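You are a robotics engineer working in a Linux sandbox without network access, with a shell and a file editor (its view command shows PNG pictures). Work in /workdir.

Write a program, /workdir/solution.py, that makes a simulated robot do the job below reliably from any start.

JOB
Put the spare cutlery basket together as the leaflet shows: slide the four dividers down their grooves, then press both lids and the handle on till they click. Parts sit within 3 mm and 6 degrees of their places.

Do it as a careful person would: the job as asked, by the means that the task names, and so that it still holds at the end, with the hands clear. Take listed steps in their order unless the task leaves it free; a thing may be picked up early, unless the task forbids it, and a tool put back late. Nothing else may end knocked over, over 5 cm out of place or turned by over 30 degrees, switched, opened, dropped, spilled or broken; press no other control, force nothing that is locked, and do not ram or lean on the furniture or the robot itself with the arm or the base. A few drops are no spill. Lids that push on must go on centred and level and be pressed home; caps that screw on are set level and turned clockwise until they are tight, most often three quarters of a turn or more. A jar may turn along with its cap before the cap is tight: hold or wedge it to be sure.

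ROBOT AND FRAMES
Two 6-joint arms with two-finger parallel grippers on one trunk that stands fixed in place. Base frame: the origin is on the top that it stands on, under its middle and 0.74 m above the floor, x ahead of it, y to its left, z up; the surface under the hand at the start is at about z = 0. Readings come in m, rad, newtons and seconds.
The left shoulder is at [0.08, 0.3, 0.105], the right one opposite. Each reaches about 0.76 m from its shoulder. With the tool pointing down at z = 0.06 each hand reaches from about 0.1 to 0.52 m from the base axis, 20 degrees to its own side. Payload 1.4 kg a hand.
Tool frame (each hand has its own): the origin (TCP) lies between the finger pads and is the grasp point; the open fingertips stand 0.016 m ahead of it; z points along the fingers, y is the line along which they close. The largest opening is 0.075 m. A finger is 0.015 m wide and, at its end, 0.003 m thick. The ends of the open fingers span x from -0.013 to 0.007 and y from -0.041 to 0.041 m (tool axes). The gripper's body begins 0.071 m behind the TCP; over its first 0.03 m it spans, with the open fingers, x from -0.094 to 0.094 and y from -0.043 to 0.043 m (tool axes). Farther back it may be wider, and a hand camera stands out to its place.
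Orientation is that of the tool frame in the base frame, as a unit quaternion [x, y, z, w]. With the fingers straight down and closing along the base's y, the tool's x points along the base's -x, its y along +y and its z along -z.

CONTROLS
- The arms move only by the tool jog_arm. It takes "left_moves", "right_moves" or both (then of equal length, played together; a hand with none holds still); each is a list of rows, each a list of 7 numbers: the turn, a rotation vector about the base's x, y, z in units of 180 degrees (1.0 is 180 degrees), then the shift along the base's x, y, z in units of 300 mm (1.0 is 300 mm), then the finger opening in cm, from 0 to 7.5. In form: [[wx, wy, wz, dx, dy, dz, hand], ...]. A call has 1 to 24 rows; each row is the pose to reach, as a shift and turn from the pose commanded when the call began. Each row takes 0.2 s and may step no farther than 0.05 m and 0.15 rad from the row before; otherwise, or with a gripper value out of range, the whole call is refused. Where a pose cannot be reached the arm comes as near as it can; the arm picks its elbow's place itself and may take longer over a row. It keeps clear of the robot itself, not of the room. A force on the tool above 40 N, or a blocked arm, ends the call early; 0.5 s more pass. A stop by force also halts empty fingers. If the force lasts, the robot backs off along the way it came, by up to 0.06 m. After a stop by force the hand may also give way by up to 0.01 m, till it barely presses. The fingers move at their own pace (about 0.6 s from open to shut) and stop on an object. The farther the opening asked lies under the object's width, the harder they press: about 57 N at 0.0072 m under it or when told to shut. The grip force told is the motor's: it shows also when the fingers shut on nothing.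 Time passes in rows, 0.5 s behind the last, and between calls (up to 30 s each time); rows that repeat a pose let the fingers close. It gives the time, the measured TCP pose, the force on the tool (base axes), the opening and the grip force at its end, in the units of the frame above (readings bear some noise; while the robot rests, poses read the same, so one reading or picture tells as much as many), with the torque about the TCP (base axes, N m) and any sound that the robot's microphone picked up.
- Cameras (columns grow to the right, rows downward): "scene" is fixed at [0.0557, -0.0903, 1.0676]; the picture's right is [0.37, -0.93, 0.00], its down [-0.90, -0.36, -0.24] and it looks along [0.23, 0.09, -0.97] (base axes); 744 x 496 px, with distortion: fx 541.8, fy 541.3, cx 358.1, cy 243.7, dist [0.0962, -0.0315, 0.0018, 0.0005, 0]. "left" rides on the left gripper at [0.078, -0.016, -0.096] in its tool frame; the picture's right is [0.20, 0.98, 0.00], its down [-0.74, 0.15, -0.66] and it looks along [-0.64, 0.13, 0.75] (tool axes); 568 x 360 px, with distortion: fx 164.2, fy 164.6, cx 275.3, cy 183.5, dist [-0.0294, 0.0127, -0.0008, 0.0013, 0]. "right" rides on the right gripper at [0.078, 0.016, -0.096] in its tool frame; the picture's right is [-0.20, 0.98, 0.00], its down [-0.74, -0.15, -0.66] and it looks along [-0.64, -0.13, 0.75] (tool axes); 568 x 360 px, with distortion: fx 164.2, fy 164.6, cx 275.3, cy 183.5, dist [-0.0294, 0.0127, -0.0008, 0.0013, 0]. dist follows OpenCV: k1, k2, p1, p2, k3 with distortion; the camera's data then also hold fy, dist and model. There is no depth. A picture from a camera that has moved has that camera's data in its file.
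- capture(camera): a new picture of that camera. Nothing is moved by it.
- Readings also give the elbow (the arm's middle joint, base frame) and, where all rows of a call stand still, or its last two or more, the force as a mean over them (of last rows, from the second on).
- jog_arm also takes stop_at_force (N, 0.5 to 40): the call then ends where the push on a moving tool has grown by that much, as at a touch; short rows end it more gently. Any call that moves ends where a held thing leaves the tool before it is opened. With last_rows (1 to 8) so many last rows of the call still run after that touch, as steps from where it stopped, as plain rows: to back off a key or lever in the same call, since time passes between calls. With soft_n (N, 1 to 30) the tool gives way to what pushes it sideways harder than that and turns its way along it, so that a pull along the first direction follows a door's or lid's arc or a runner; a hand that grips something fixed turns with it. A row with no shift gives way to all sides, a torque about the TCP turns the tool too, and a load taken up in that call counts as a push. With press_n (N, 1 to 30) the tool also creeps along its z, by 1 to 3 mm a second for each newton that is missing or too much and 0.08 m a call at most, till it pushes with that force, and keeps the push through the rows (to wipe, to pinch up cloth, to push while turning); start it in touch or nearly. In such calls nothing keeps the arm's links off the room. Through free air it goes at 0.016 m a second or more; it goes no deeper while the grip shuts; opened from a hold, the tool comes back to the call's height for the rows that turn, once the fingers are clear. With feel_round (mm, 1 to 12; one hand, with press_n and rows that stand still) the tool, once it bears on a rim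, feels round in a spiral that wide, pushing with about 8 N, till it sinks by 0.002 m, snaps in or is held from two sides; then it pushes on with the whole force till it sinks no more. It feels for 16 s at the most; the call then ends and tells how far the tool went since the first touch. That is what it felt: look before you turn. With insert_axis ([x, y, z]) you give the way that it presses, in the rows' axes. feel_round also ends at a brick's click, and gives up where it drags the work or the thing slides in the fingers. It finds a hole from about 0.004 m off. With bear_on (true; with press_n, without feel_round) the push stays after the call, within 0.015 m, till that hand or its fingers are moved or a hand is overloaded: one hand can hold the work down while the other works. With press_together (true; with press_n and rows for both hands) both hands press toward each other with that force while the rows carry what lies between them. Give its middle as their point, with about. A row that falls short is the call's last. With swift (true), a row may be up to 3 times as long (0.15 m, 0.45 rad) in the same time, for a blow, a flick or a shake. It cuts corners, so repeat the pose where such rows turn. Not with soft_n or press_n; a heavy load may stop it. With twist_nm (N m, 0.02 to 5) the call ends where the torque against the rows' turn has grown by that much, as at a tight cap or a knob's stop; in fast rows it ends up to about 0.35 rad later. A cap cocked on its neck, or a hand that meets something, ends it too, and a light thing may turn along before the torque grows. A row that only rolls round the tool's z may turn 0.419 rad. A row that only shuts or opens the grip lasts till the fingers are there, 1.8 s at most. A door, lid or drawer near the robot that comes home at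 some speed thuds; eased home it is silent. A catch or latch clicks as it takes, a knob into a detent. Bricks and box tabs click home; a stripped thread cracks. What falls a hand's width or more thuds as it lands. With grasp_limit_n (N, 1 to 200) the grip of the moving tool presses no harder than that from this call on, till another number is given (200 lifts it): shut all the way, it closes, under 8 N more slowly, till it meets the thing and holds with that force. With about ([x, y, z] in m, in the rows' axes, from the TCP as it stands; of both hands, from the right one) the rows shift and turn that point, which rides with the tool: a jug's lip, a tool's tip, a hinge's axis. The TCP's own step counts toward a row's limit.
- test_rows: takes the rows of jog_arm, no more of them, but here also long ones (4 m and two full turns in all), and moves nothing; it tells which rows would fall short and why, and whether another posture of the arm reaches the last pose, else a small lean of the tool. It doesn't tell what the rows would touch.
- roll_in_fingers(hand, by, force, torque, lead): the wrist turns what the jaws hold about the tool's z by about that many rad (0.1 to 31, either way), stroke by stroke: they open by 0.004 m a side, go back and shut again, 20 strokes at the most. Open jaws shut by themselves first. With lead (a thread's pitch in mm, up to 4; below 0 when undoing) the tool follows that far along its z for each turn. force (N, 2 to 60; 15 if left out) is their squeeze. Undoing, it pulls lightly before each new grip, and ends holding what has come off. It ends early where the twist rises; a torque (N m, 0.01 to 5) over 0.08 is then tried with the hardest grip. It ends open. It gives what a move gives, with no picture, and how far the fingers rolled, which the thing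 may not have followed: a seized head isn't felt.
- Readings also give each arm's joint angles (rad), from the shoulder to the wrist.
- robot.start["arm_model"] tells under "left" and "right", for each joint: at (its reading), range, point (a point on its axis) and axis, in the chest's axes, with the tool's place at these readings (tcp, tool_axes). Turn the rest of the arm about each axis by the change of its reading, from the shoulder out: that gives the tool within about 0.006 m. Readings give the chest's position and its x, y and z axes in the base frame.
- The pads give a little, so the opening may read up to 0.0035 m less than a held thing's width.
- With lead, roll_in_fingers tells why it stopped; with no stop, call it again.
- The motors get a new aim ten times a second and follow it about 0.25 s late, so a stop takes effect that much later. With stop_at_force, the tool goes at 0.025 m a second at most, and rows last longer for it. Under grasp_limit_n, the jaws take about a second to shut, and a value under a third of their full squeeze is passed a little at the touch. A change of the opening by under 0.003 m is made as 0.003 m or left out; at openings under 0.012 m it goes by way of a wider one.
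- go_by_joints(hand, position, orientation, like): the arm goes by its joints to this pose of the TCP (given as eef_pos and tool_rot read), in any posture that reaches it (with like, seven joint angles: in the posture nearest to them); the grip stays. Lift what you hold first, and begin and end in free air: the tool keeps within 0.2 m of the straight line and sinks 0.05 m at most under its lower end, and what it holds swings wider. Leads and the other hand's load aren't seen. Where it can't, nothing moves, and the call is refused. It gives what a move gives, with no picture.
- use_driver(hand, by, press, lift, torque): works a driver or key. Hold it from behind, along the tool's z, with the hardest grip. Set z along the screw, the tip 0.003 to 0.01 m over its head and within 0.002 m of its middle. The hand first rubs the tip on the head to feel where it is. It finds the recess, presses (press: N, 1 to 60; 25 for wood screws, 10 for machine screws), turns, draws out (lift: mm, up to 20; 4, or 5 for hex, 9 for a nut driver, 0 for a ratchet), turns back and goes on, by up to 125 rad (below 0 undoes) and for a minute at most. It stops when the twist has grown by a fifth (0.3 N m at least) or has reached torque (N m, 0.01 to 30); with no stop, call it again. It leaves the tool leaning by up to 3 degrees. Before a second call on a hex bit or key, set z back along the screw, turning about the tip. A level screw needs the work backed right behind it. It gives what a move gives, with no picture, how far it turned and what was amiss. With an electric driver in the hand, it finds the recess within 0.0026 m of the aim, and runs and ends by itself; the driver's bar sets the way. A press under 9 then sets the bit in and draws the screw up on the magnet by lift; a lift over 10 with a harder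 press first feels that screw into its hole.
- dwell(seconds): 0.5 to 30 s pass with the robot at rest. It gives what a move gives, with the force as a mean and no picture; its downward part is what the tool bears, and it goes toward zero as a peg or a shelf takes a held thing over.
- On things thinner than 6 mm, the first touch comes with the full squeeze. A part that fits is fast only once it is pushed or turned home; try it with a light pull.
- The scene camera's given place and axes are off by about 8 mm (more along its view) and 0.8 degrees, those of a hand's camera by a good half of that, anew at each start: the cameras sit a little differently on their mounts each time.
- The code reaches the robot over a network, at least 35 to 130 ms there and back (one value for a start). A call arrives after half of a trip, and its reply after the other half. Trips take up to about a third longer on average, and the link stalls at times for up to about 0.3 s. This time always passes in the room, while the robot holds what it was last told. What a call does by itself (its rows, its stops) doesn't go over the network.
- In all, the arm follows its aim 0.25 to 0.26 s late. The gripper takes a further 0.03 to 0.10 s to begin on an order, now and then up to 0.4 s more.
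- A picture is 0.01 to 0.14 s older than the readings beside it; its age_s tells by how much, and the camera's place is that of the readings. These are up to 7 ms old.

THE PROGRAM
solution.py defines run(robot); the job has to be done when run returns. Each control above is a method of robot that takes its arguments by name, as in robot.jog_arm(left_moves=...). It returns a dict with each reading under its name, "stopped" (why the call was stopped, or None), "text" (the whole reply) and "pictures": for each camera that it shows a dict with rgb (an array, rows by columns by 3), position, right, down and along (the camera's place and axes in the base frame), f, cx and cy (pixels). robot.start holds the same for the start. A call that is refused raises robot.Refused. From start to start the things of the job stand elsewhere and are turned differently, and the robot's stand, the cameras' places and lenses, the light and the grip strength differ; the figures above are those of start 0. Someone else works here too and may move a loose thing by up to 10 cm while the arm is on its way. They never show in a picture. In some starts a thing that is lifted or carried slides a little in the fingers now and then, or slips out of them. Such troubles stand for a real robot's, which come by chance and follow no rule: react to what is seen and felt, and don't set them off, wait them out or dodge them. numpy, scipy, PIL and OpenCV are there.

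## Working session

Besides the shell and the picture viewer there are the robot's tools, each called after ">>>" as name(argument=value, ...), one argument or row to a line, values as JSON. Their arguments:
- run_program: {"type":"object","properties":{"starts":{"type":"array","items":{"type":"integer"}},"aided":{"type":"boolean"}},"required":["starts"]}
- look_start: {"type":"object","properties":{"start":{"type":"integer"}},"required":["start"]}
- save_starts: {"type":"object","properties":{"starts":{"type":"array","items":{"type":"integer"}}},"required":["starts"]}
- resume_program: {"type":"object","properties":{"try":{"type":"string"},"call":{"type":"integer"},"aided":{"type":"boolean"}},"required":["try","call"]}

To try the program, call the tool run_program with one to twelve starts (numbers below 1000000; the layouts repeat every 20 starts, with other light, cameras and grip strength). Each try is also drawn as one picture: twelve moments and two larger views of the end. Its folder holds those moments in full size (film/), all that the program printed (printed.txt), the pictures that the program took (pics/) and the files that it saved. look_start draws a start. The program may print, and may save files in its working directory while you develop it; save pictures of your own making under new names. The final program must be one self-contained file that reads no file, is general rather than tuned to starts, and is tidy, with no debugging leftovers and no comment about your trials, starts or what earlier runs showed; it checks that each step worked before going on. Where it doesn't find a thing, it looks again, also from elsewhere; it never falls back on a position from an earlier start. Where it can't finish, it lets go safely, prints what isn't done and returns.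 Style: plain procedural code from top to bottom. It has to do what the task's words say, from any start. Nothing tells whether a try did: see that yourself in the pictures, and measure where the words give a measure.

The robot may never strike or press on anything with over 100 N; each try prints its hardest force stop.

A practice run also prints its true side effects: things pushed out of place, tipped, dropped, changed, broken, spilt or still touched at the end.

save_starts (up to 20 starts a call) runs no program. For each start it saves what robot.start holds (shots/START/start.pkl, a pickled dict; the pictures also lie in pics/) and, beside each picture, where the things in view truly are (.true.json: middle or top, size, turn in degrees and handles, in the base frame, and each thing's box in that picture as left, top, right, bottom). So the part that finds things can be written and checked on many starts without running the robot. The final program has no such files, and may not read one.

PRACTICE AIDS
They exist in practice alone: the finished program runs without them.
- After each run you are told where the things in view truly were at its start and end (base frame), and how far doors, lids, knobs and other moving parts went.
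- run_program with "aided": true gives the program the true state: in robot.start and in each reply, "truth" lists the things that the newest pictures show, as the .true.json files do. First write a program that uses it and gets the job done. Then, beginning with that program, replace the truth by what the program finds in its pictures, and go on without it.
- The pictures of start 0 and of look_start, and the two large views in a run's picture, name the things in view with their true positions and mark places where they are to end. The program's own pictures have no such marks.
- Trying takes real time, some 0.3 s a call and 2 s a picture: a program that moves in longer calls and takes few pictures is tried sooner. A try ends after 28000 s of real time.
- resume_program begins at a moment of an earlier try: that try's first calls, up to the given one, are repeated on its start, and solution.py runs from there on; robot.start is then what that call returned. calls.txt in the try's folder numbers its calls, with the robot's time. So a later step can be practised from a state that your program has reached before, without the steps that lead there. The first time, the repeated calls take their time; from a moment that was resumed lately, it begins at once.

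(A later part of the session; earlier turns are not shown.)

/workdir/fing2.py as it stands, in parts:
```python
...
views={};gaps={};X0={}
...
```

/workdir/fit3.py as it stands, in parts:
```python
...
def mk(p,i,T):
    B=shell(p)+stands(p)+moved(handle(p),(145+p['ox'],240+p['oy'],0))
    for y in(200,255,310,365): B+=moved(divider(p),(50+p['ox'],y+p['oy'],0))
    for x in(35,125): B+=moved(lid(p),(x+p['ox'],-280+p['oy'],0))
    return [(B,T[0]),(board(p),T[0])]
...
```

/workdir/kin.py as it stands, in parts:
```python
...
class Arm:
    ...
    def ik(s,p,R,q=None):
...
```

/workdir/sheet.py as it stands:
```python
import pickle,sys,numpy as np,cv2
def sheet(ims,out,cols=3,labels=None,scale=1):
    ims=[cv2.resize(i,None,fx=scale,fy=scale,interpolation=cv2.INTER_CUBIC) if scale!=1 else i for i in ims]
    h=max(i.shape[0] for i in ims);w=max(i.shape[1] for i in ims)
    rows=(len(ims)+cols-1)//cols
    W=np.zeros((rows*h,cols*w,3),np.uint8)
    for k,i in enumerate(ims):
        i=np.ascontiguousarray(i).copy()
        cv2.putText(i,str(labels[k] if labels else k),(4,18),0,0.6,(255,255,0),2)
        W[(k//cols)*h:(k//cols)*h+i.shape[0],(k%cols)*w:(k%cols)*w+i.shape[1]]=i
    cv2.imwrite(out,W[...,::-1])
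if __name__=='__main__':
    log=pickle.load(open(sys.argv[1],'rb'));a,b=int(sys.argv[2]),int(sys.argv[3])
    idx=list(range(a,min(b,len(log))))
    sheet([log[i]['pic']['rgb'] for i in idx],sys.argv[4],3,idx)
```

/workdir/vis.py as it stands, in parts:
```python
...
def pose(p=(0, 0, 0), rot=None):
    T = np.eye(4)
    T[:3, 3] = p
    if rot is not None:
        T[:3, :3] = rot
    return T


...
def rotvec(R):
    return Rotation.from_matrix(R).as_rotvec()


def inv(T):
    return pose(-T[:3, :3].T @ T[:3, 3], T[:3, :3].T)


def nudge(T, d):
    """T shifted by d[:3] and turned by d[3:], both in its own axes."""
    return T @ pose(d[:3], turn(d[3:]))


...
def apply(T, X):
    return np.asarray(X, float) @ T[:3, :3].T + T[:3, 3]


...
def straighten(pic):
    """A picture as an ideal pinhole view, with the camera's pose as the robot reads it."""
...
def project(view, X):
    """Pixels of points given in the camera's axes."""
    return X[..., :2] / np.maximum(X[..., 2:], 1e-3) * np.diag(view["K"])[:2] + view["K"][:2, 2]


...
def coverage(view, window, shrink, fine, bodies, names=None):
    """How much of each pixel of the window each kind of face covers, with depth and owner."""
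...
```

View /workdir/v/a.png

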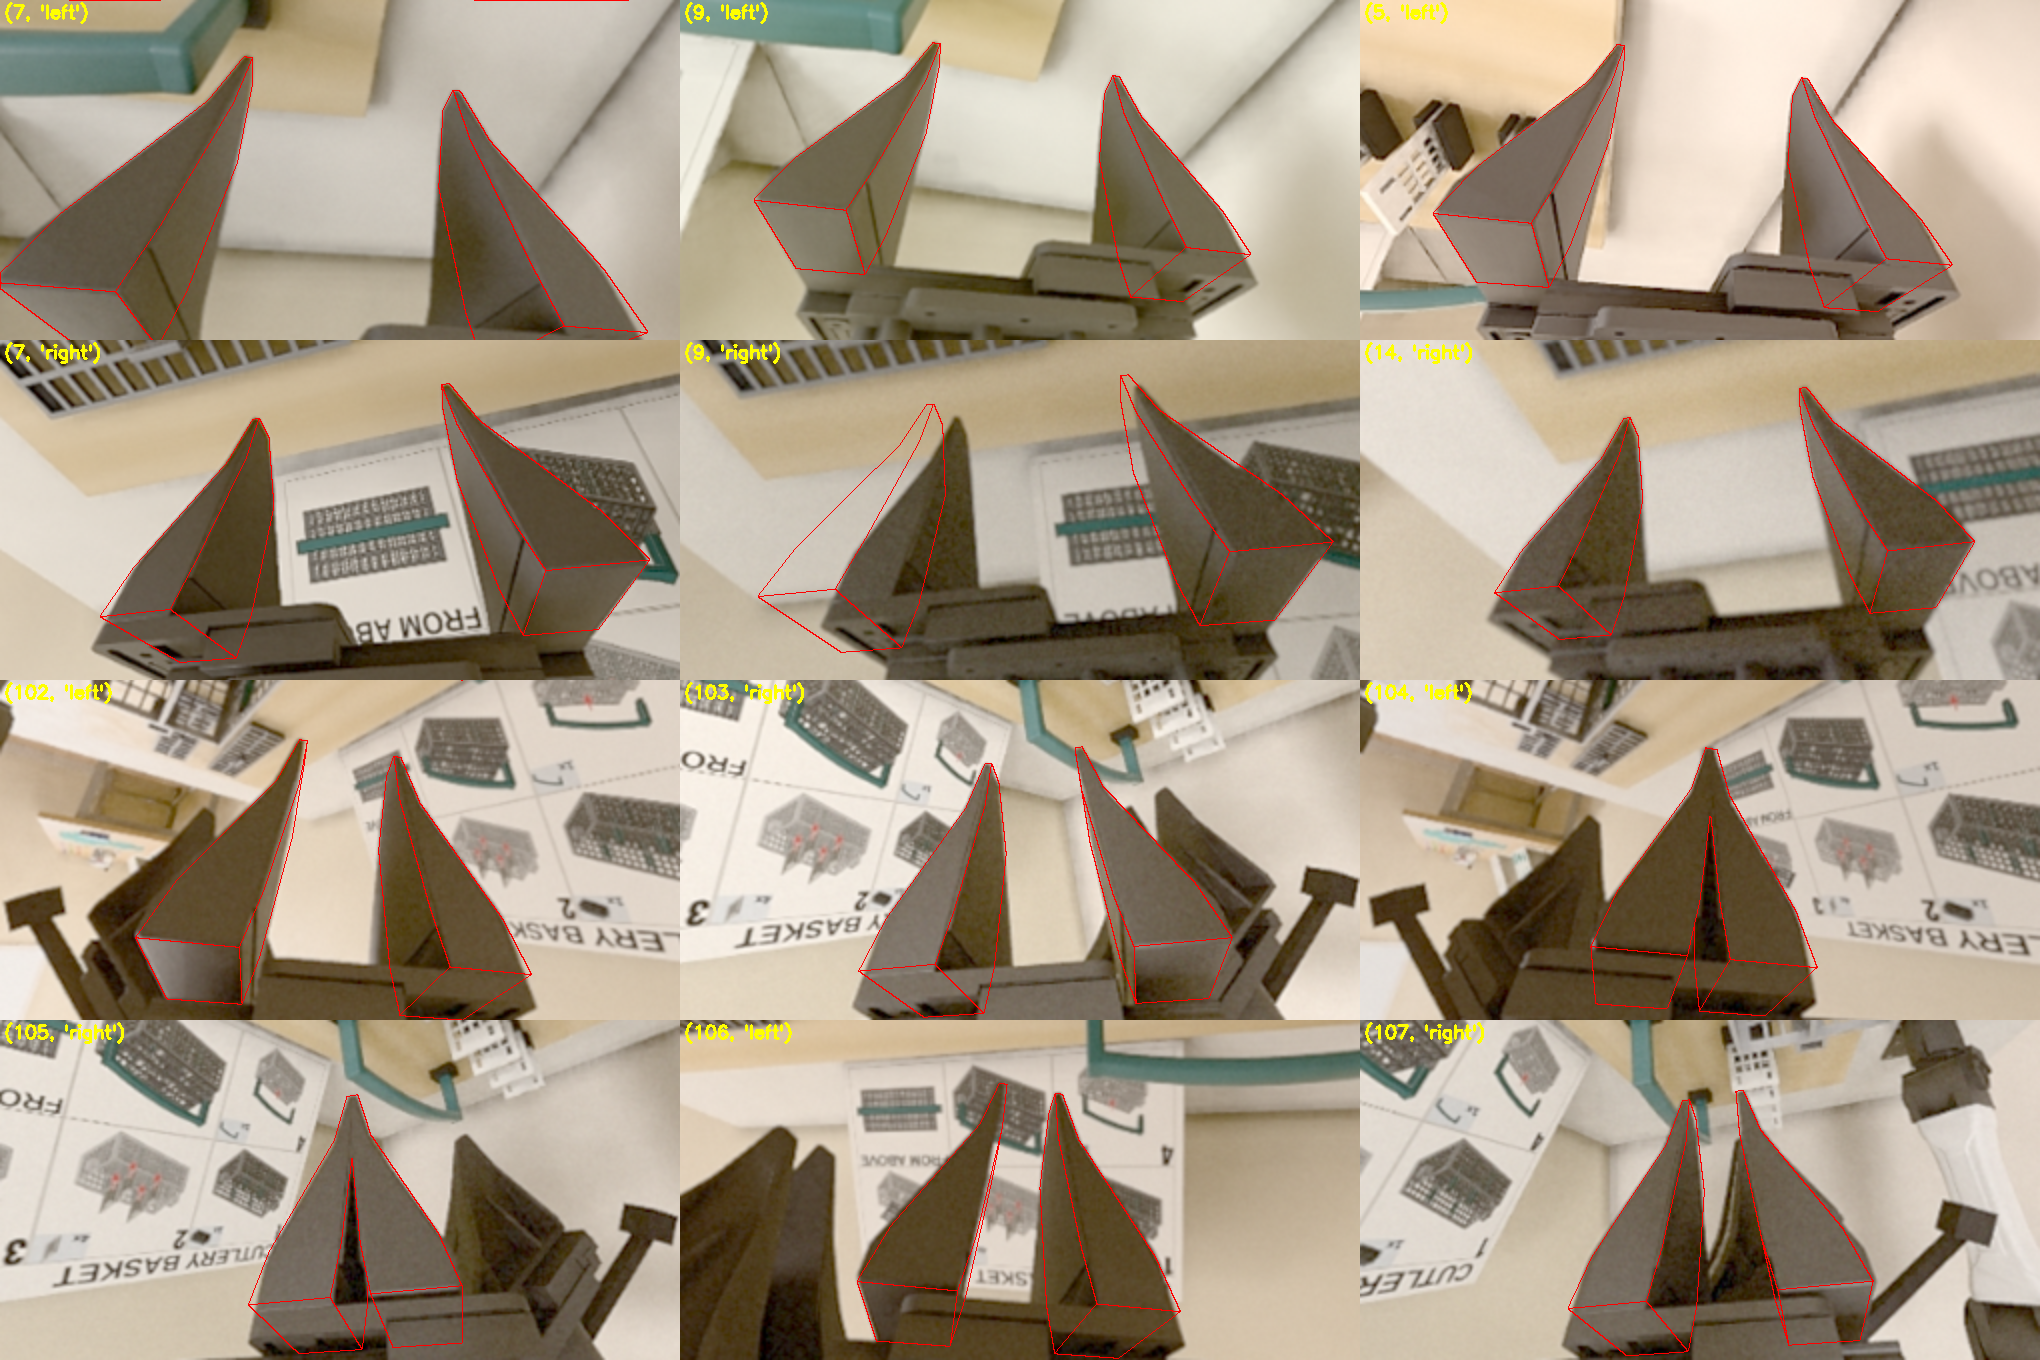

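```bash
cd /workdir && cat > fing3.py <<'E'
from fing2 import *
from scipy.optimize import least_squares
from scipy.ndimage import map_coordinates
from scipy.sparse import lil_matrix
Xs,p=pickle.load(open('F1.pkl','rb'))
Xs[(9,'right')]=nudge(X0[(9,'right')],np.r_[-0.004,0.002,-0.008,0,0,0])
grp=lambda k:(4,k[1]) if k[0]>=100 else k
# outer polyline (a,t,z), far polyline (b,z), tip
O=np.array([[7,2.2,13],[8,4,0],[9,6.3,-13],[10,14,-33],[10.8,21,-52],[10.7,23.5,-64.]])
B=np.array([[3,13],[7,0],[14,-13],[24,-30],[45,-55.]])
def lines(O,B,g,X):
    out=[]
    for s in(-1,1):
        Po=np.c_[O[:,0],s*(g/2+O[:,1]),O[:,2]]
        for a,b in zip(Po,Po[1:]): out.append((a,b,np.array([0,s,0.]),1))
        Pi=np.c_[-B[:,0],np.full(len(B),s*g/2),B[:,1]]
        for a,b in zip(Pi,Pi[1:]): out.append((a,b,np.array([0,-s,0.]),s*(s*g/2-X[1,3]*1e3)>8 and g>10))
        out.append((Po[0],np.r_[Po[0,0],s*g/2,Po[0,2]],np.array([0,0,1.]),2))
    return out
ts=np.array([.15,.38,.62,.85])
def samples(k,X,O,B):
    L=lines(O,B,gaps[k],X);A=np.array([l[0] for l in L]);Bb=np.array([l[1] for l in L]);N=np.array([l[2] for l in L])
    P=(A[:,None]+(Bb-A)[:,None]*ts[:,None]);Xi=inv(X)
    pr=lambda P:project(views[k],apply(Xi,P*MM))
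    u=pr(P);t=pr(Bb)-pr(A);n=t[:,::-1]*[1,-1];n/=np.linalg.norm(n,axis=1)[:,None];n*=np.sign((n*(pr(A+N)-pr(A))).sum(1))[:,None]
    return u.reshape(-1,2),np.repeat(n,4,0),np.repeat([l[3] for l in L],4)
grey={k:cv2.GaussianBlur(views[k]['image'].mean(2),(0,0),.5) for k in views}
def measure(k,X,O,B,R):
    u,n,ok=samples(k,X,O,B);s=np.arange(-R-2,R+2.01,.25)
    P=u[:,None]+n[:,None]*s[:,None];prof=map_coordinates(grey[k],[P[...,1],P[...,0]],order=1)
    d=prof[:,8:]-prof[:,:-8];sc=d*(prof[:,:-8]<90);j=sc.argmax(1);off=s[4:-4][j]
    good=(ok>0)&(sc.max(1)>20)&(u[:,1]<262)&(j>0)&(j<sc.shape[1]-1)
    return u+n*off[:,None],n,good*np.where(ok==2,.7,1)
gs=sorted({grp(k) for k in views});ks=list(views)
sig=np.r_[.004,.004,.006,[np.radians(.4)]*3]
x=np.concatenate([gap(X0[g],Xs[g])/sig for g in gs]+[O.ravel(),B.ravel()]);n6=6*len(gs);x00=x.copy()
def unpack(x): return {g:nudge(X0[g],x[6*j:6*j+6]*sig) for j,g in enumerate(gs)},x[n6:n6+O.size].reshape(O.shape),x[n6+O.size:].reshape(B.shape)
def res1(k,X,O,B,M): u=samples(k,X,O,B)[0];return ((u-M[0])*M[1]).sum(1)*M[2]
for R in (12,12,10,8,6,4,3,3,2,2,2):
    Xs,O_,B_=unpack(x);M={k:measure(k,Xs[grp(k)],O_,B_,R) for k in ks}
    for it in range(2):
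        Xs,O_,B_=unpack(x);H=np.zeros((len(x),)*2);g=np.zeros(len(x));rs=[]
        for k in ks:
            j=gs.index(grp(k));r=res1(k,Xs[grp(k)],O_,B_,M[k]);Jc=[]
            for m in range(6): e=x[6*j:6*j+6].copy();e[m]+=1e-3;Jc.append((res1(k,nudge(X0[grp(k)],e*sig),O_,B_,M[k])-r)/1e-3)
            for m in range(len(x)-n6):
                e=x[n6:].copy();e[m]+=1e-3;Jc.append((res1(k,Xs[grp(k)],e[:O.size].reshape(O.shape),e[O.size:].reshape(B.shape),M[k])-r)/1e-3)
            Jc=np.array(Jc).T;w=1/(.4**2)/(1+(r/(R/5))**2);ix=np.r_[6*j:6*j+6,n6:len(x)]
            H[np.ix_(ix,ix)]+=Jc.T@(Jc*w[:,None]);g[ix]-=Jc.T@(r*w);rs.append(r[M[k][2]>0])
        pw=np.r_[np.ones(n6),np.full(len(x)-n6,1/8**2)];H+=np.diag(pw);g-=pw*(x-np.r_[np.zeros(n6),x00[n6:]])
        x+=np.linalg.solve(H,g)
    print(R,np.median(np.abs(np.concatenate(rs))),len(np.concatenate(rs)))
Xs,O,B=unpack(x);print(O,B);E=np.array([gap(X0[k],Xs[k]) for k in gs]);E[:,:3]*=1e3;E[:,3:]*=57.3;print(E.mean(0),E.std(0));print(E[[gs.index((4,'left')),gs.index((4,'right'))]])
pickle.dump((Xs,O,B),open('F2.pkl','wb'))
ims=[]
for k in [(7,'left'),(9,'left'),(5,'left'),(7,'right'),(9,'right'),(14,'right'),(102,'left'),(103,'right'),(104,'left'),(105,'right'),(106,'left'),(107,'right')]:
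    im=cv2.resize(np.uint8(255*np.clip(views[k]['image'][130:300,100:440]/255,0,1)**.5),None,fx=2,fy=2)
    u,n,ok=samples(k,Xs[grp(k)],O,B)
    for q in u[ok>0]: cv2.circle(im,tuple(np.int32(np.round((q-[100,130]+.5)*2-.5))),1,(255,0,0),-1)
    ims.append(im)
sheet(ims,'v/a.png',3)
E
time python3 fing3.py
```

```text
12 0.25711725496087434 3275
12 0.23611709283219887 3105
10 0.22249819138597998 3116
8 0.20281575829742438 3097
6 0.2010713001104151 3081
4 0.20735269470527937 3018
3 0.2088826941263095 3010
3 0.19922854730229908 2769
2 0.18460261850940812 2688
2 0.1895018762954448 2716
2 0.19970077180283702 2702
[[  8.16   2.33  13.27]
 [  8.39   6.44 -11.63]
 [  9.01   7.11 -15.98]
 [  9.71  20.76 -50.51]
 [ -3.87  35.43 -61.19]
 [ 12.3   24.58 -62.33]] [[  3.32  14.59]
 [ 17.07  -1.12]
 [ 22.22  -9.53]
 [ 40.09 -35.04]
 [ 43.43 -54.8 ]]
[ 0.61 -0.23  0.3   0.06  0.11  0.01] [2.63 3.07 6.16 0.24 0.22 0.32]
[[ 2.49 -1.86  4.14  0.18 -0.23 -0.31]
 [-2.55 -4.43  0.6   0.53  0.34 -0.1 ]]
real	0m26.306s
user	0m25.563s
sys	0m0.448s
```

View /workdir/v/a.png

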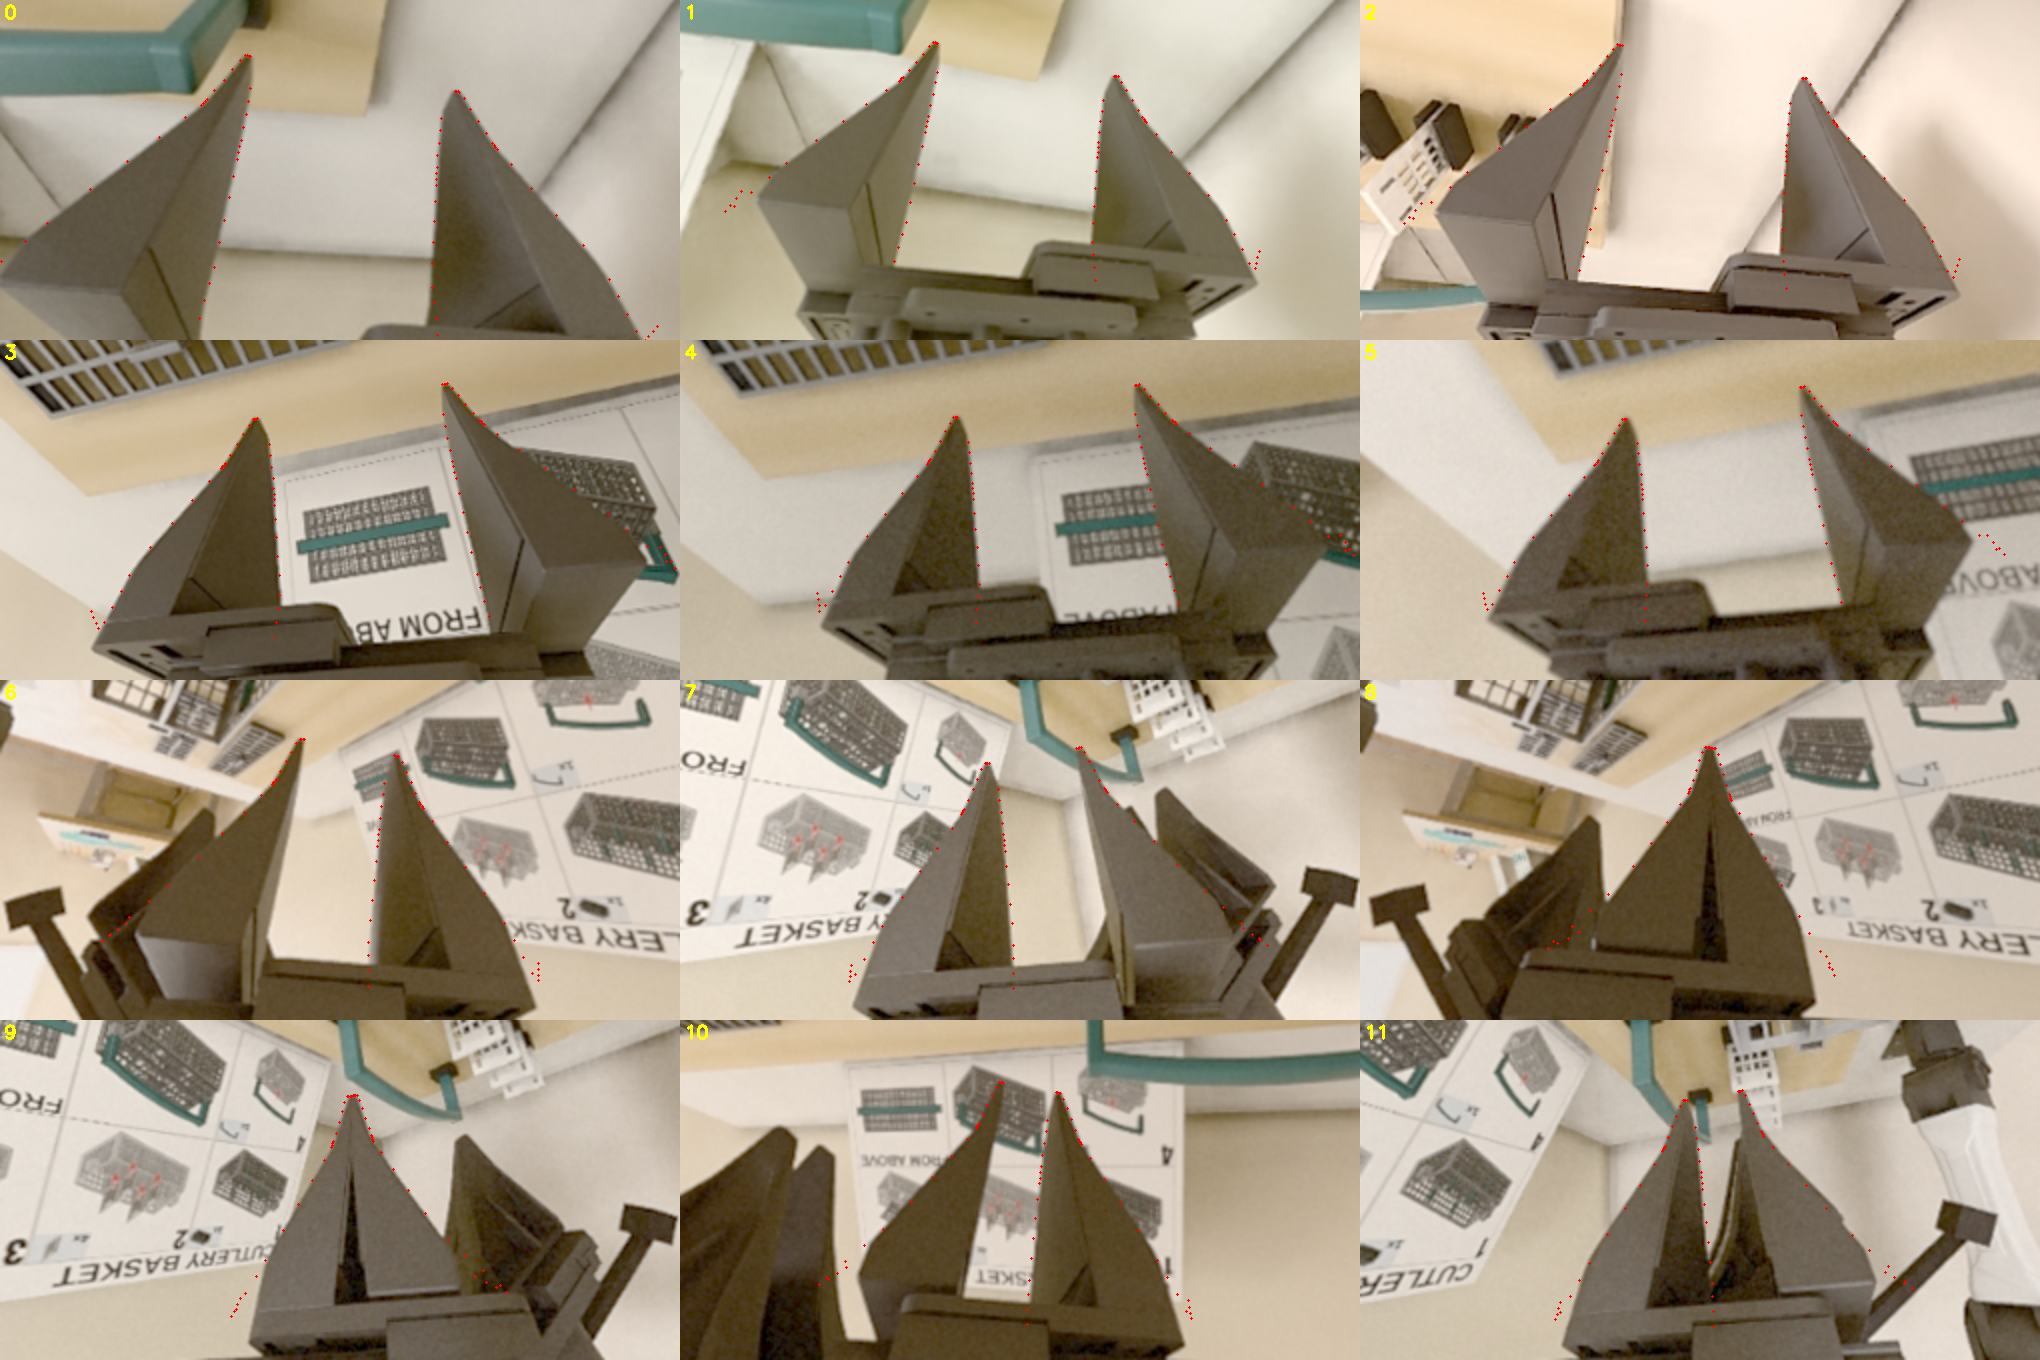

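```bash
cd /workdir && cat > fr.py <<'E'
import pickle
from kin import *
from vis import *
np.set_printoptions(precision=1,suppress=True,linewidth=200)
rec=pickle.load(open('runs/006_start4/rec.pkl','rb'));st=pickle.load(open('shots/4/start.pkl','rb'));A=Arm(st,'right')
q0=None
for tag,h,cmd,r in rec:
    q=np.array(r['right_joint angles'])[J];qc,_=A.ik(*cmd,q);qm,_=A.ik(np.array(r['right_eef_pos']),Rot.from_quat(r['right_tool_rot']).as_matrix(),q)
    if q0 is None:q0=qc
    print(tag,(qc-q0)*1e3,'lag',(qc-qm)*1e3,(qc-q)*1e3,'mm',(np.array(r['right_eef_pos'])-cmd[0])*1e3,r['right_contact_force'])
log=pickle.load(open('runs/005_start4/log.pkl','rb'))
np.set_printoptions(precision=2)
for l in log[::2]:
    h=l['h'];r=l['r'];v=straighten(l['pic']);X=inv(pose(r[h+'_eef_pos'],Rot.from_quat(r[h+'_tool_rot']).as_matrix()))@v['read'];A=Arm(st,h);q=np.array(r[h+'_joint angles'])[J]
    print(h,X[:3,3]*1e3,np.degrees(rotvec(X[:3,:3])),'lag',(A.ik(*l['cmd'],q)[0]-q)*1e3)
print({k:v for k,v in log[0]['pic'].items() if k!='rgb'})
E
python3 fr.py
```

```text
fine [0. 0. 0. 0. 0. 0.] lag [ 2.  10.5 -9.3 -0.1  5.5  1.7] [ 3.  10.7 -8.7 -0.4  5.9  2.9] mm [-2.2 -1.   0.9] [-2.4, -1.2, -0.7]
fine [-1.5  3.6 -4.4  1.1 -0.1 -1.5] lag [ 0.4  5.4 -6.  -0.4  6.8  0.2] [ 1.5  7.3 -8.1  0.7  5.7 -0.6] mm [-1.9  0.1  0.1] [-1.6, -1.4, -1.3]
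fine [-2.9  7.1 -9.   2.3 -0.3 -3. ] lag [ -1.3   8.8 -10.3   0.8   6.7  -1.6] [ -1.9  10.9 -12.6   1.8   5.6  -2.1] mm [-2.9  0.2  0.1] [-1.7, -1.0, -1.4]
fine [ -4.4  10.7 -13.5   3.4  -0.4  -4.4] lag [  0.8  12.6 -14.6   4.9   7.7  -1.2] [  0.6  10.4 -13.2   3.    5.5  -1.5] mm [-2.7 -0.3  0.2] [-1.7, -0.7, -1.5]
fine [-2.9  7.1 -9.   2.3 -0.3 -2.9] lag [-0.8  6.1 -6.  -1.9  2.3 -0.8] [ 0.1  4.9 -5.6 -2.2  2.6 -0.1] mm [-2.1 -0.4  0.4] [-2.0, -0.9, -2.3]
fine [-1.5  3.6 -4.5  1.1 -0.1 -1.5] lag [-0.5  2.4 -0.5 -5.8  1.8  1.1] [ 1.5  1.3  0.9 -4.3  2.7  1.4] mm [-1.6 -0.4  0.6] [-2.9, -1.3, -1.5]
fine [-0.  0. -0.  0. -0. -0.] lag [ 0.8 -0.9  4.4 -7.6  1.9  2.5] [ 1.  -2.3  5.3 -7.4  2.9  2.9] mm [-0.7 -0.4  0.8] [-1.3, -1.0, -0.9]
fine [ 1.5 -3.6  4.5 -1.1  0.1  1.5] lag [ 1.2 -3.4  7.6 -8.3  2.   2.8] [ 2.5 -5.8  9.8 -8.6  3.   2.4] mm [-0.1 -0.2  0.8] [0.4, -0.8, 0.1]
fine [ 3.  -7.1  8.9 -2.2  0.3  3. ] lag [  0.2  -9.7  13.8 -10.6   3.3   2. ] [ 1.  -9.4 12.2 -9.7  3.1  3.9] mm [0.5 0.8 0.4] [2.7, -0.3, 1.6]
fine [  4.4 -10.6  13.3  -3.3   0.4   4.5] lag [-1.1 -9.5 12.  -8.7  3.2  0.7] [ -1.6 -10.9  13.6 -10.8   3.2   1.4] mm [0.3 1.2 0. ] [2.0, 0.7, 1.5]
fine [ 3.  -7.1  8.9 -2.2  0.3  3. ] lag [-1.6 -5.7  7.3 -7.7  3.2  0.1] [-1.  -7.4  9.2 -9.7  3.1 -0.1] mm [-0.6  0.9  0. ] [2.2, 0.3, 1.5]
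fine [ 1.5 -3.6  4.5 -1.1  0.1  1.5] lag [-0.7 -3.2  4.9 -7.8  3.1 -1.8] [-0.5 -3.8  4.8 -8.6  3.  -1.6] mm [-1.1  0.3  0.2] [-0.5, -0.3, -1.3]
fine [ 4.  -1.7  2.1 -1.   0.4  4.1] lag [ 1.  -1.1  2.3 -7.8  3.4  2.8] [ 2.  -1.9  2.4 -8.5  3.2  0.9] mm [-1.2 -0.5  0.2] [-1.8, -0.6, -1.3]
fine [ 6.6  0.3 -0.3 -1.   0.6  6.6] lag [ 1.3  1.5 -0.9 -7.2  3.4  3.1] [ 0.6 -0.   0.  -8.4  3.4  2.5] mm [-1.7 -0.9  0.2] [-1.0, -0.9, 0.2]
fine [ 9.1  2.2 -2.7 -0.9  0.8  9.2] lag [ 1.3  1.9  3.5 -8.1  4.4  2.7] [ 1.1  1.9  2.6 -8.3  3.7  3.1] mm [-1.2 -0.4  1.4] [-1.5, -1.6, -1.9]
fine [11.6  4.1 -5.1 -0.8  1.  11.7] lag [ 3.9 -0.2  2.4 -6.7  2.2  5.6] [ 3.6 -1.1  3.2 -8.2  3.9  5.6] mm [-0.3 -1.4  0.5] [-1.0, -0.6, -1.3]
fine [ 9.1  2.2 -2.7 -0.9  0.8  9.2] lag [ 1.7 -2.   4.6 -6.8  2.   3.3] [ 3.1 -3.1  5.6 -8.3  3.7  3.1] mm [-0.3 -0.5  0.5] [-1.1, -0.3, -0.3]
fine [ 6.6  0.3 -0.3 -1.   0.6  6.6] lag [ 1.1 -4.5  8.2 -8.1  3.8 -0.1] [ 0.6 -3.   8.  -8.4  3.4  0.5] mm [-0.2  0.2  0.6] [-0.3, -0.7, 0.2]
fine [ 4.  -1.7  2.1 -1.   0.4  4.1] lag [-0.5 -6.2 10.4 -8.3  3.6 -1.8] [ 0.  -4.9 10.4 -8.5  3.2 -0. ] mm [-0.1  0.9  0.6] [-0.3, 0.8, -0.4]
fine [ 1.5 -3.6  4.5 -1.1  0.1  1.5] lag [-2.4 -8.1 12.7 -8.5  3.5 -3.7] [-2.5 -6.8 12.8 -8.6  3.  -2.6] mm [0.  1.7 0.6] [0.6, 0.3, -0.4]
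fine [-1.1 -5.5  6.8 -1.2 -0.1 -1.1] lag [ -2.2 -10.3  15.8  -9.5   3.5  -3.5] [-3.1 -8.7 14.1 -8.6  2.8 -4.2] mm [0.5 1.9 0.7] [1.4, 1.2, 0.7]
fine [-3.7 -7.3  9.1 -1.3 -0.3 -3.7] lag [ -5.5 -10.7  13.1  -7.8   2.7  -6.7] [ -5.7 -10.6  14.5  -8.7   2.5  -6.8] mm [-0.2  2.7 -0.1] [2.2, 1.7, 0.5]
fine [-1.1 -5.5  6.8 -1.2 -0.1 -1.1] lag [-5.  -9.3  7.6 -5.8  2.3 -5.9] [-5.1 -8.7  8.1 -6.6  2.8 -4.2] mm [-0.7  2.1 -1. ] [-3.7, -1.6, -3.1]
fine [ 1.5 -3.6  4.5 -1.1  0.1  1.5] lag [-2.6 -7.8  5.9 -4.1  3.1 -0.8] [-2.5 -6.8  5.8 -5.6  3.  -1.6] mm [-0.2  1.5 -1. ] [0.1, -0.5, -0.3]
fine [ 1.5 -3.  -0.2  3.   0.1  1.5] lag [-2.7 -6.9  1.2 -0.3  3.1 -1. ] [-2.5 -6.3  1.1 -1.4  3.  -1.6] mm [-0.3  1.5 -1.9] [-1.0, -1.2, -0.5]
fine [ 1.5 -2.4 -4.9  7.2  0.1  1.5] lag [-1.3 -7.4  3.7 -2.4  3.1 -2.4] [-0.5 -5.7  3.4 -2.3  3.  -1.6] mm [-0.1  1.1 -1.4] [0.0, 0.1, -1.5]
fine [ 1.5 -1.9 -9.6 11.3  0.1  1.5] lag [-1.3 -6.8 -1.   1.7  3.1 -2.4] [-0.5 -5.2 -1.3  1.9  3.  -1.6] mm [-0.1  1.1 -2.4] [-1.2, -0.4, -1.2]
fine [  1.5  -1.3 -14.4  15.5   0.1   1.5] lag [-2.7 -5.4  0.1  1.8  1.6 -1.1] [-2.5 -4.6 -0.1  1.   3.  -1.6] mm [ 0.   1.4 -1.7] [-1.5, -0.1, -1.4]
fine [ 1.5 -1.9 -9.7 11.3  0.1  1.5] lag [-1.5 -6.4  5.3 -2.4  1.6 -2.8] [-0.5 -5.1  4.7 -3.1  3.  -1.6] mm [ 0.2  1.1 -0.7] [-2.7, -1.0, -1.9]
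fine [ 1.5 -2.5 -4.9  7.2  0.1  1.5] lag [-2.3 -5.8  7.4 -3.3  2.2 -0.8] [-2.5 -5.7  9.4 -4.3  3.  -1.6] mm [0.3 1.5 0. ] [1.0, 0.9, 1.3]
fine [ 1.5 -3.  -0.2  3.   0.1  1.5] lag [-0.7 -6.1 10.5 -8.1  1.7 -1.9] [-0.5 -6.3 10.1 -8.4  3.  -1.6] mm [0.1 0.7 0.7] [1.9, 0.9, 1.0]
fine [ 1.5 -3.6  4.5 -1.1  0.1  1.5] lag [-1.8 -7.2 12.  -6.5  2.2 -0.4] [-0.5 -6.8 11.8 -6.6  3.  -1.6] mm [0.6 1.5 0.7] [0.6, 0.7, 1.1]
fine [ 1.5 -4.1  9.1 -5.3  0.1  1.5] lag [-0.3 -8.4  7.5 -5.2  3.2 -1.4] [-0.5 -7.4  5.5 -3.7  3.   0.4] mm [ 0.2  0.9 -0.8] [1.7, 1.2, 1.0]
fine [ 1.5 -4.6 13.8 -9.4  0.1  1.5] lag [-1.  -8.7 10.6 -6.3  3.7  0.6] [-0.5 -7.9 10.1 -6.8  3.  -1.6] mm [ 0.5  1.4 -0.1] [1.4, 0.2, 1.6]
fine [ 1.5 -4.1  9.1 -5.2  0.1  1.5] lag [-2.4 -7.4  5.4 -2.1  3.6 -0.8] [-2.5 -7.4  5.4 -2.7  3.  -1.6] mm [ 0.1  1.7 -1. ] [1.6, 1.4, -0.1]
fine [ 1.5 -3.6  4.5 -1.1  0.1  1.5] lag [-2.4 -6.8  0.7  2.   3.6 -0.8] [-2.5 -6.8  0.8  1.4  3.  -1.6] mm [ 0.1  1.7 -2. ] [1.0, 0.6, -0.1]
press [ -18.2  221.2   97.2 -315.5   -1.6  -18.4] lag [-1.6  1.9  4.6 -6.2  2.6 -3.2] [-3.2  2.9  4.5 -7.   1.3 -3.5] mm [-0.7  0.9  1.8] [0.1, -0.1, 0.3]
press [ -18.2  224.9  111.8 -333.9   -1.6  -18.4] lag [-2.5  1.5  7.1 -7.6  0.6 -4. ] [-1.2  1.7  7.1 -8.4  1.3 -3.5] mm [-0.4  1.1  2.3] [-0.4, 1.0, 1.2]
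press [ -18.2  229.1  125.9 -352.2   -1.6  -18.4] lag [-2.4  0.8  9.5 -9.2  0.6 -3.9] [-1.2  1.8  9.2 -8.6  1.3 -3.5] mm [-0.1  1.2  2.6] [-0.9, 0.9, 0.4]
press [ -18.2  233.5  139.6 -370.4   -1.6  -18.4] lag [ -2.3   5.8  10.6 -13.5   1.2  -4. ] [ -3.2   5.3  12.  -14.8   1.3  -3.5] mm [-0.4  1.1  4.7] [1.4, 1.5, 2.6]
press [ -18.2  238.3  152.9 -388.5   -1.6  -18.4] lag [ -2.1   9.9  23.6 -30.7   1.2  -3.8] [ -3.2  10.   25.3 -30.9   1.3  -3.5] mm [-0.3  1.1  9.4] [4.2, 2.1, 6.2]
press [ -18.2  248.8  178.3 -424.3   -1.6  -18.4] lag [ -3.3  33.2  28.8 -46.    0.5  -7.4] [ -3.2  32.5  29.6 -45.8   1.3  -7.5] mm [-0.8  1.3 19.1] [2.2, 1.2, 10.7]
press [ -18.2  260.6  202.  -459.8   -1.6  -18.4] lag [ -1.8  47.8  46.8 -74.7   1.5  -9.1] [ -3.2  45.3  48.3 -76.3   1.3  -8.5] mm [-0.6  1.  28.7] [2.0, 0.9, 14.6]
press [ -18.2  273.6  224.1 -495.    -1.6  -18.4] lag [ -3.   70.4  52.4 -92.    0.2 -11.1] [ -3.2  71.3  51.5 -90.4  -0.7 -12.5] mm [-0.8  1.2 38.2] [-0.2, 0.9, 17.6]
press [ -18.2  287.9  244.6 -529.6   -1.6  -18.4] lag [  -2.5   89.9   62.9 -115.5   -0.1  -12.5] [  -3.2   90.6   60.9 -115.1   -0.7  -12.5] mm [-0.7  1.  47.7] [-0.7, 0.5, 23.7]
press [ -18.2  260.6  202.  -459.8   -1.6  -18.4] lag [ -2.   63.9  22.6 -49.3  -0.  -12. ] [ -1.2  65.3  20.3 -46.3   1.3 -10.5] mm [-0.7  0.8 28.7] [-3.5, -0.2, 12.6]
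press [ -18.2  238.3  152.9 -388.5   -1.6  -18.4] lag [-2.1 28.9 -4.5 -6.7  1.1 -6.3] [-3.2 29.  -3.7 -6.9  1.3 -7.5] mm [-1.6  0.4  9.4] [-5.9, -3.6, 2.5]
press [ -18.2  221.2   97.1 -315.5   -1.6  -18.4] lag [-2.9  1.7 -1.7 -0.7 -0.1 -7.1] [-3.2  2.9 -2.5  0.   1.3 -7.5] mm [-1.3  0.7  0.2] [-1.4, -1.3, -0.9]
left [ 78.65 -16.06 -97.01] [-34.41 -28.06  74.75] lag [-4.11 -7.11  8.69 -8.23 -0.86 -3.58]
left [ 78.97 -15.95 -97.51] [-34.35 -28.13  74.72] lag [-1.05 -1.9   0.24  4.4   5.59 -0.28]
left [ 78.26 -15.94 -97.41] [-34.3  -28.05  74.7 ] lag [ 2.1  -2.15  5.52 -8.88  0.35 -2.84]
left [ 78.72 -16.46 -97.26] [-34.42 -28.01  74.63] lag [-2.28  6.2  -3.48  4.23 -2.95 -5.31]
left [ 78.22 -16.76 -97.23] [-34.34 -27.88  74.74] lag [ 6.05  7.88 -8.79 -1.3   7.14  3.14]
left [ 78.29 -17.14 -96.84] [-34.35 -27.86  74.74] lag [ 1.07 -7.54  2.92 -0.68  5.43  2.07]
left [ 78.29 -16.73 -97.13] [-34.41 -27.93  74.73] lag [  1.16  10.83 -17.42   5.37   6.44   3.4 ]
left [ 78.79 -16.12 -96.94] [-34.38 -28.02  74.62] lag [-0.06 -3.36 -2.26  7.41  0.99  4.23]
left [ 78.35 -16.2  -97.27] [-34.38 -28.01  74.68] lag [ 5.   -3.18  1.94 -5.4   4.12  0.93]
left [ 78.52 -16.08 -97.25] [-34.24 -28.04  74.7 ] lag [-5.01 -2.18  4.91 -3.38  4.65 -4.46]
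left [ 79.17 -16.01 -96.83] [-34.35 -28.01  74.78] lag [ -1.5   13.36 -22.48   6.75  -7.14  -5.58]
right [ 78.89  15.96 -97.28] [-29.58 -36.32  96.88] lag [-0.37 -1.57 13.42 -4.39 -0.14  1.66]
right [ 79.08  15.8  -97.03] [-29.6  -36.31  96.85] lag [ 2.51  0.6   2.05 -6.19 -0.15  2.55]
right [ 78.62  16.62 -96.95] [-29.49 -36.34  96.84] lag [-0.57 -2.34  6.38  4.42 -2.14 -7.34]
right [ 78.24  16.47 -97.26] [-29.48 -36.33  96.85] lag [ -6.39   8.4  -10.87   7.01  -7.32  -9.83]
right [ 78.17  16.48 -97.31] [-29.47 -36.2   96.82] lag [ 2.23  6.9  -8.5   4.25  6.23  7.25]
right [ 78.73  16.2  -97.45] [-29.52 -36.31  96.77] lag [-3.06  7.39 -6.69  3.56  1.42  6.9 ]
{'position': array([0.19, 0.28, 0.26]), 'right': array([-0.18,  0.98, -0.09]), 'down': array([0.4 , 0.15, 0.9 ]), 'along': array([ 0.9 ,  0.13, -0.42]), 'f': 164.2, 'cx': 275.3, 'cy': 183.5, 'fy': 164.6, 'dist': array([-0.03,  0.01, -0.  ,  0.  ,  0.  ]), 'model': 'radial', 'age_s': 0.022}
```

```bash
cd /workdir && python3 - <<'E'
s=open('fing3.py').read()
s=s.replace("O=np.array([[7,2.2,13],[8,4,0],[9,6.3,-13],[10,14,-33],[10.8,21,-52],[10.7,23.5,-64.]])","O=np.array([[7,2.2,15],[7,4.5,0],[7.5,6.5,-13],[8,14,-32],[8.5,21,-50],[9,23,-59.]])")
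s=s.replace("B=np.array([[3,13],[7,0],[14,-13],[24,-30],[45,-55.]])","B=np.array([[4,15],[12,0],[20,-13],[35,-32],[43,-50.]])")
s=s.replace("Xs,p=pickle.load(open('F1.pkl','rb'))\nXs[(9,'right')]=nudge(X0[(9,'right')],np.r_[-0.004,0.002,-0.008,0,0,0])","Xs=pickle.load(open('F2.pkl','rb'))[0]")
s=s.replace("pw=np.r_[np.ones(n6),np.full(len(x)-n6,1/8**2)]","pw=np.r_[np.ones(n6),np.tile([1/.7**2,1/25,1e4],6),np.tile([1/25,1e4],5)]")
s=s.replace("(12,12,10,8,6,4,3,3,2,2,2)","(6,6,4,4,3,3,2,2,2)").replace("open('F2.pkl','wb')","open('F3.pkl','wb')")
open('fing4.py','w').write(s)
E
python3 fing4.py
cat > tint.py <<'E'
from fit3 import *
import pickle
Ts,p=pickle.load(open('T6.pkl','rb'));print({k:round(v,2) for k,v in p.items()})
T7,p7=pickle.load(open('T7.pkl','rb'))
for TT,pp,ids in((Ts,p,(3,6,10,19)),(T7,p7,(23,25,26,33))):
  for i in ids:
    v=views[i];cover,names,pts,own=coverage(v,(0,0,568,360),1,2,mk(pp,i,TT[i]))
    out={}
    for st in range(1,9):
        m=(cover[...,names//6==st].sum(-1)>.85)&v['valid']
        if m.sum()>60: out[st]=np.median(v['image'][m],0)
    print(i,{k:np.round(x/out[4]*[200,165,115]).tolist() for k,x in out.items()},out[4])
E
python3 tint.py
```

```text
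6 0.2045029358123336 3241
6 0.2207248930839813 3171
4 0.22203654856270272 3150
4 0.2292827232690682 3151
3 0.22462784954656306 3137
3 0.22791484494881328 3139
2 0.2220878281737936 3111
2 0.21421786497121859 3108
2 0.2259649532148309 3105
[[  7.27   2.65  15.  ]
 [  8.32   4.42   0.  ]
 [  8.36   6.67 -13.  ]
 [  9.6   13.18 -32.  ]
 [  8.9   21.51 -50.  ]
 [  4.46  26.45 -59.  ]] [[  3.92  15.  ]
 [ 16.96  -0.  ]
 [ 25.15 -13.  ]
 [ 38.88 -32.  ]
 [ 43.19 -50.  ]]
[ 0.59 -0.55  1.03  0.05  0.11  0.  ] [2.61 3.08 6.2  0.26 0.23 0.33]
[[ 2.39 -2.24  5.04  0.14 -0.19 -0.32]
 [-2.19 -4.28  1.19  0.71  0.19 -0.08]]
{'W': 56, 'L': 105, 'H': 90, 't': 3, 'mid': 2, 'hy': 97, 'bar': 2, 'z0': 12, 'z1': 82, 'hbar': 2.1, 'fz0': 0, 'fz1': 4, 'fy': 103.4, 'fx': 54.1, 'fbar': 3.05, 'ex': 45, 'sa': 11.5, 'sL': 122, 'sz': 63.6, 'sha': 8.35, 'shy0': 108.2, 'shy1': 118.8, 'g': 36, 'gw': 2.5, 'rt': 3.1, 'rd': 5, 'rz': 82, 'rc': 6, 'rtop': 1, 'mhy': 97, 'mz0': 9, 'mz1': 85, 'flo': 3.8, 'bx': 64.4, 'by': 113.4, 'bz': 13.8, 'by0': 75.3, 'dw': 24.94, 'dh': 78.08, 'dt': 2.03, 'dhx': 18.61, 'dz0': 8.36, 'dz1': 71.55, 'dbar': 1.53, 'dhbar': 1.57, 'dpx': 14.08, 'dpz': 60.64, 'dpt': 2.05, 'stx': 27.58, 'st0': 1.85, 'st1': 9.43, 'stz': 21.64, 'hsx': 17.89, 'hsy': 14.08, 'hsz': 15.54, 'lL': 103, 'lW': 27, 'lz0': 8, 'lz1': 12, 'lhy': 99, 'lhx': 23, 'lbar': 3, 'ly0': 93, 'ly1': 101, 'lpx': 24, 'tl': 16, 'tw': 3, 'tz': 26, 'hy_': 113.4, 'hlx': 8.53, 'hly': 5.55, 'hz': 99.98, 'hsag': 13.77, 'hth': 9.7, 'hbw': 8.96, 'hlz': 87.85, 'hpz': 20, 'hpx': 8, 'hpy': 5, 'ox': 0.04, 'oy': 0.13}
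3 {1: [130.0, 120.0, 111.0], 2: [11.0, 26.0, 12.0], 3: [25.0, 16.0, 3.0], 4: [200.0, 165.0, 115.0], 5: [211.0, 199.0, 190.0], 7: [40.0, 69.0, 63.0]} [159.24 123.48  78.21]
6 {1: [127.0, 117.0, 112.0], 2: [16.0, 24.0, 11.0], 3: [27.0, 17.0, 5.0], 4: [200.0, 165.0, 115.0], 5: [216.0, 202.0, 194.0], 6: [115.0, 113.0, 119.0], 7: [44.0, 76.0, 74.0]} [151.49 115.58  69.32]
10 {1: [121.0, 110.0, 101.0], 2: [12.0, 16.0, 4.0], 3: [28.0, 17.0, 4.0], 4: [200.0, 165.0, 115.0], 6: [117.0, 109.0, 105.0], 7: [53.0, 77.0, 74.0]} [164.   126.84  79.15]
19 {1: [109.0, 101.0, 96.0], 2: [36.0, 47.0, 37.0], 3: [20.0, 12.0, 4.0], 4: [200.0, 165.0, 115.0], 5: [222.0, 210.0, 200.0], 6: [124.0, 118.0, 113.0], 7: [49.0, 72.0, 62.0]} [178.   139.73  90.97]
23 {1: [170.0, 165.0, 167.0], 3: [35.0, 26.0, 17.0], 4: [200.0, 165.0, 115.0], 6: [121.0, 117.0, 119.0], 8: [35.0, 27.0, 21.0]} [163.27 132.19  86.17]
25 {1: [143.0, 135.0, 129.0], 2: [27.0, 46.0, 43.0], 3: [29.0, 21.0, 15.0], 4: [200.0, 165.0, 115.0], 5: [195.0, 184.0, 173.0], 6: [92.0, 85.0, 81.0], 7: [46.0, 63.0, 55.0], 8: [28.0, 21.0, 11.0]} [191.34 157.7  108.13]
26 {1: [120.0, 112.0, 106.0], 3: [24.0, 17.0, 10.0], 4: [200.0, 165.0, 115.0], 6: [102.0, 97.0, 93.0], 8: [41.0, 34.0, 25.0]} [199.03 163.72 111.  ]
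33 {1: [151.0, 145.0, 143.0], 2: [16.0, 39.0, 36.0], 3: [29.0, 21.0, 14.0], 4: [200.0, 165.0, 115.0], 5: [224.0, 214.0, 207.0], 6: [117.0, 111.0, 108.0], 7: [50.0, 68.0, 60.0], 8: [36.0, 27.0, 16.0]} [165.78 135.01  89.43]
```

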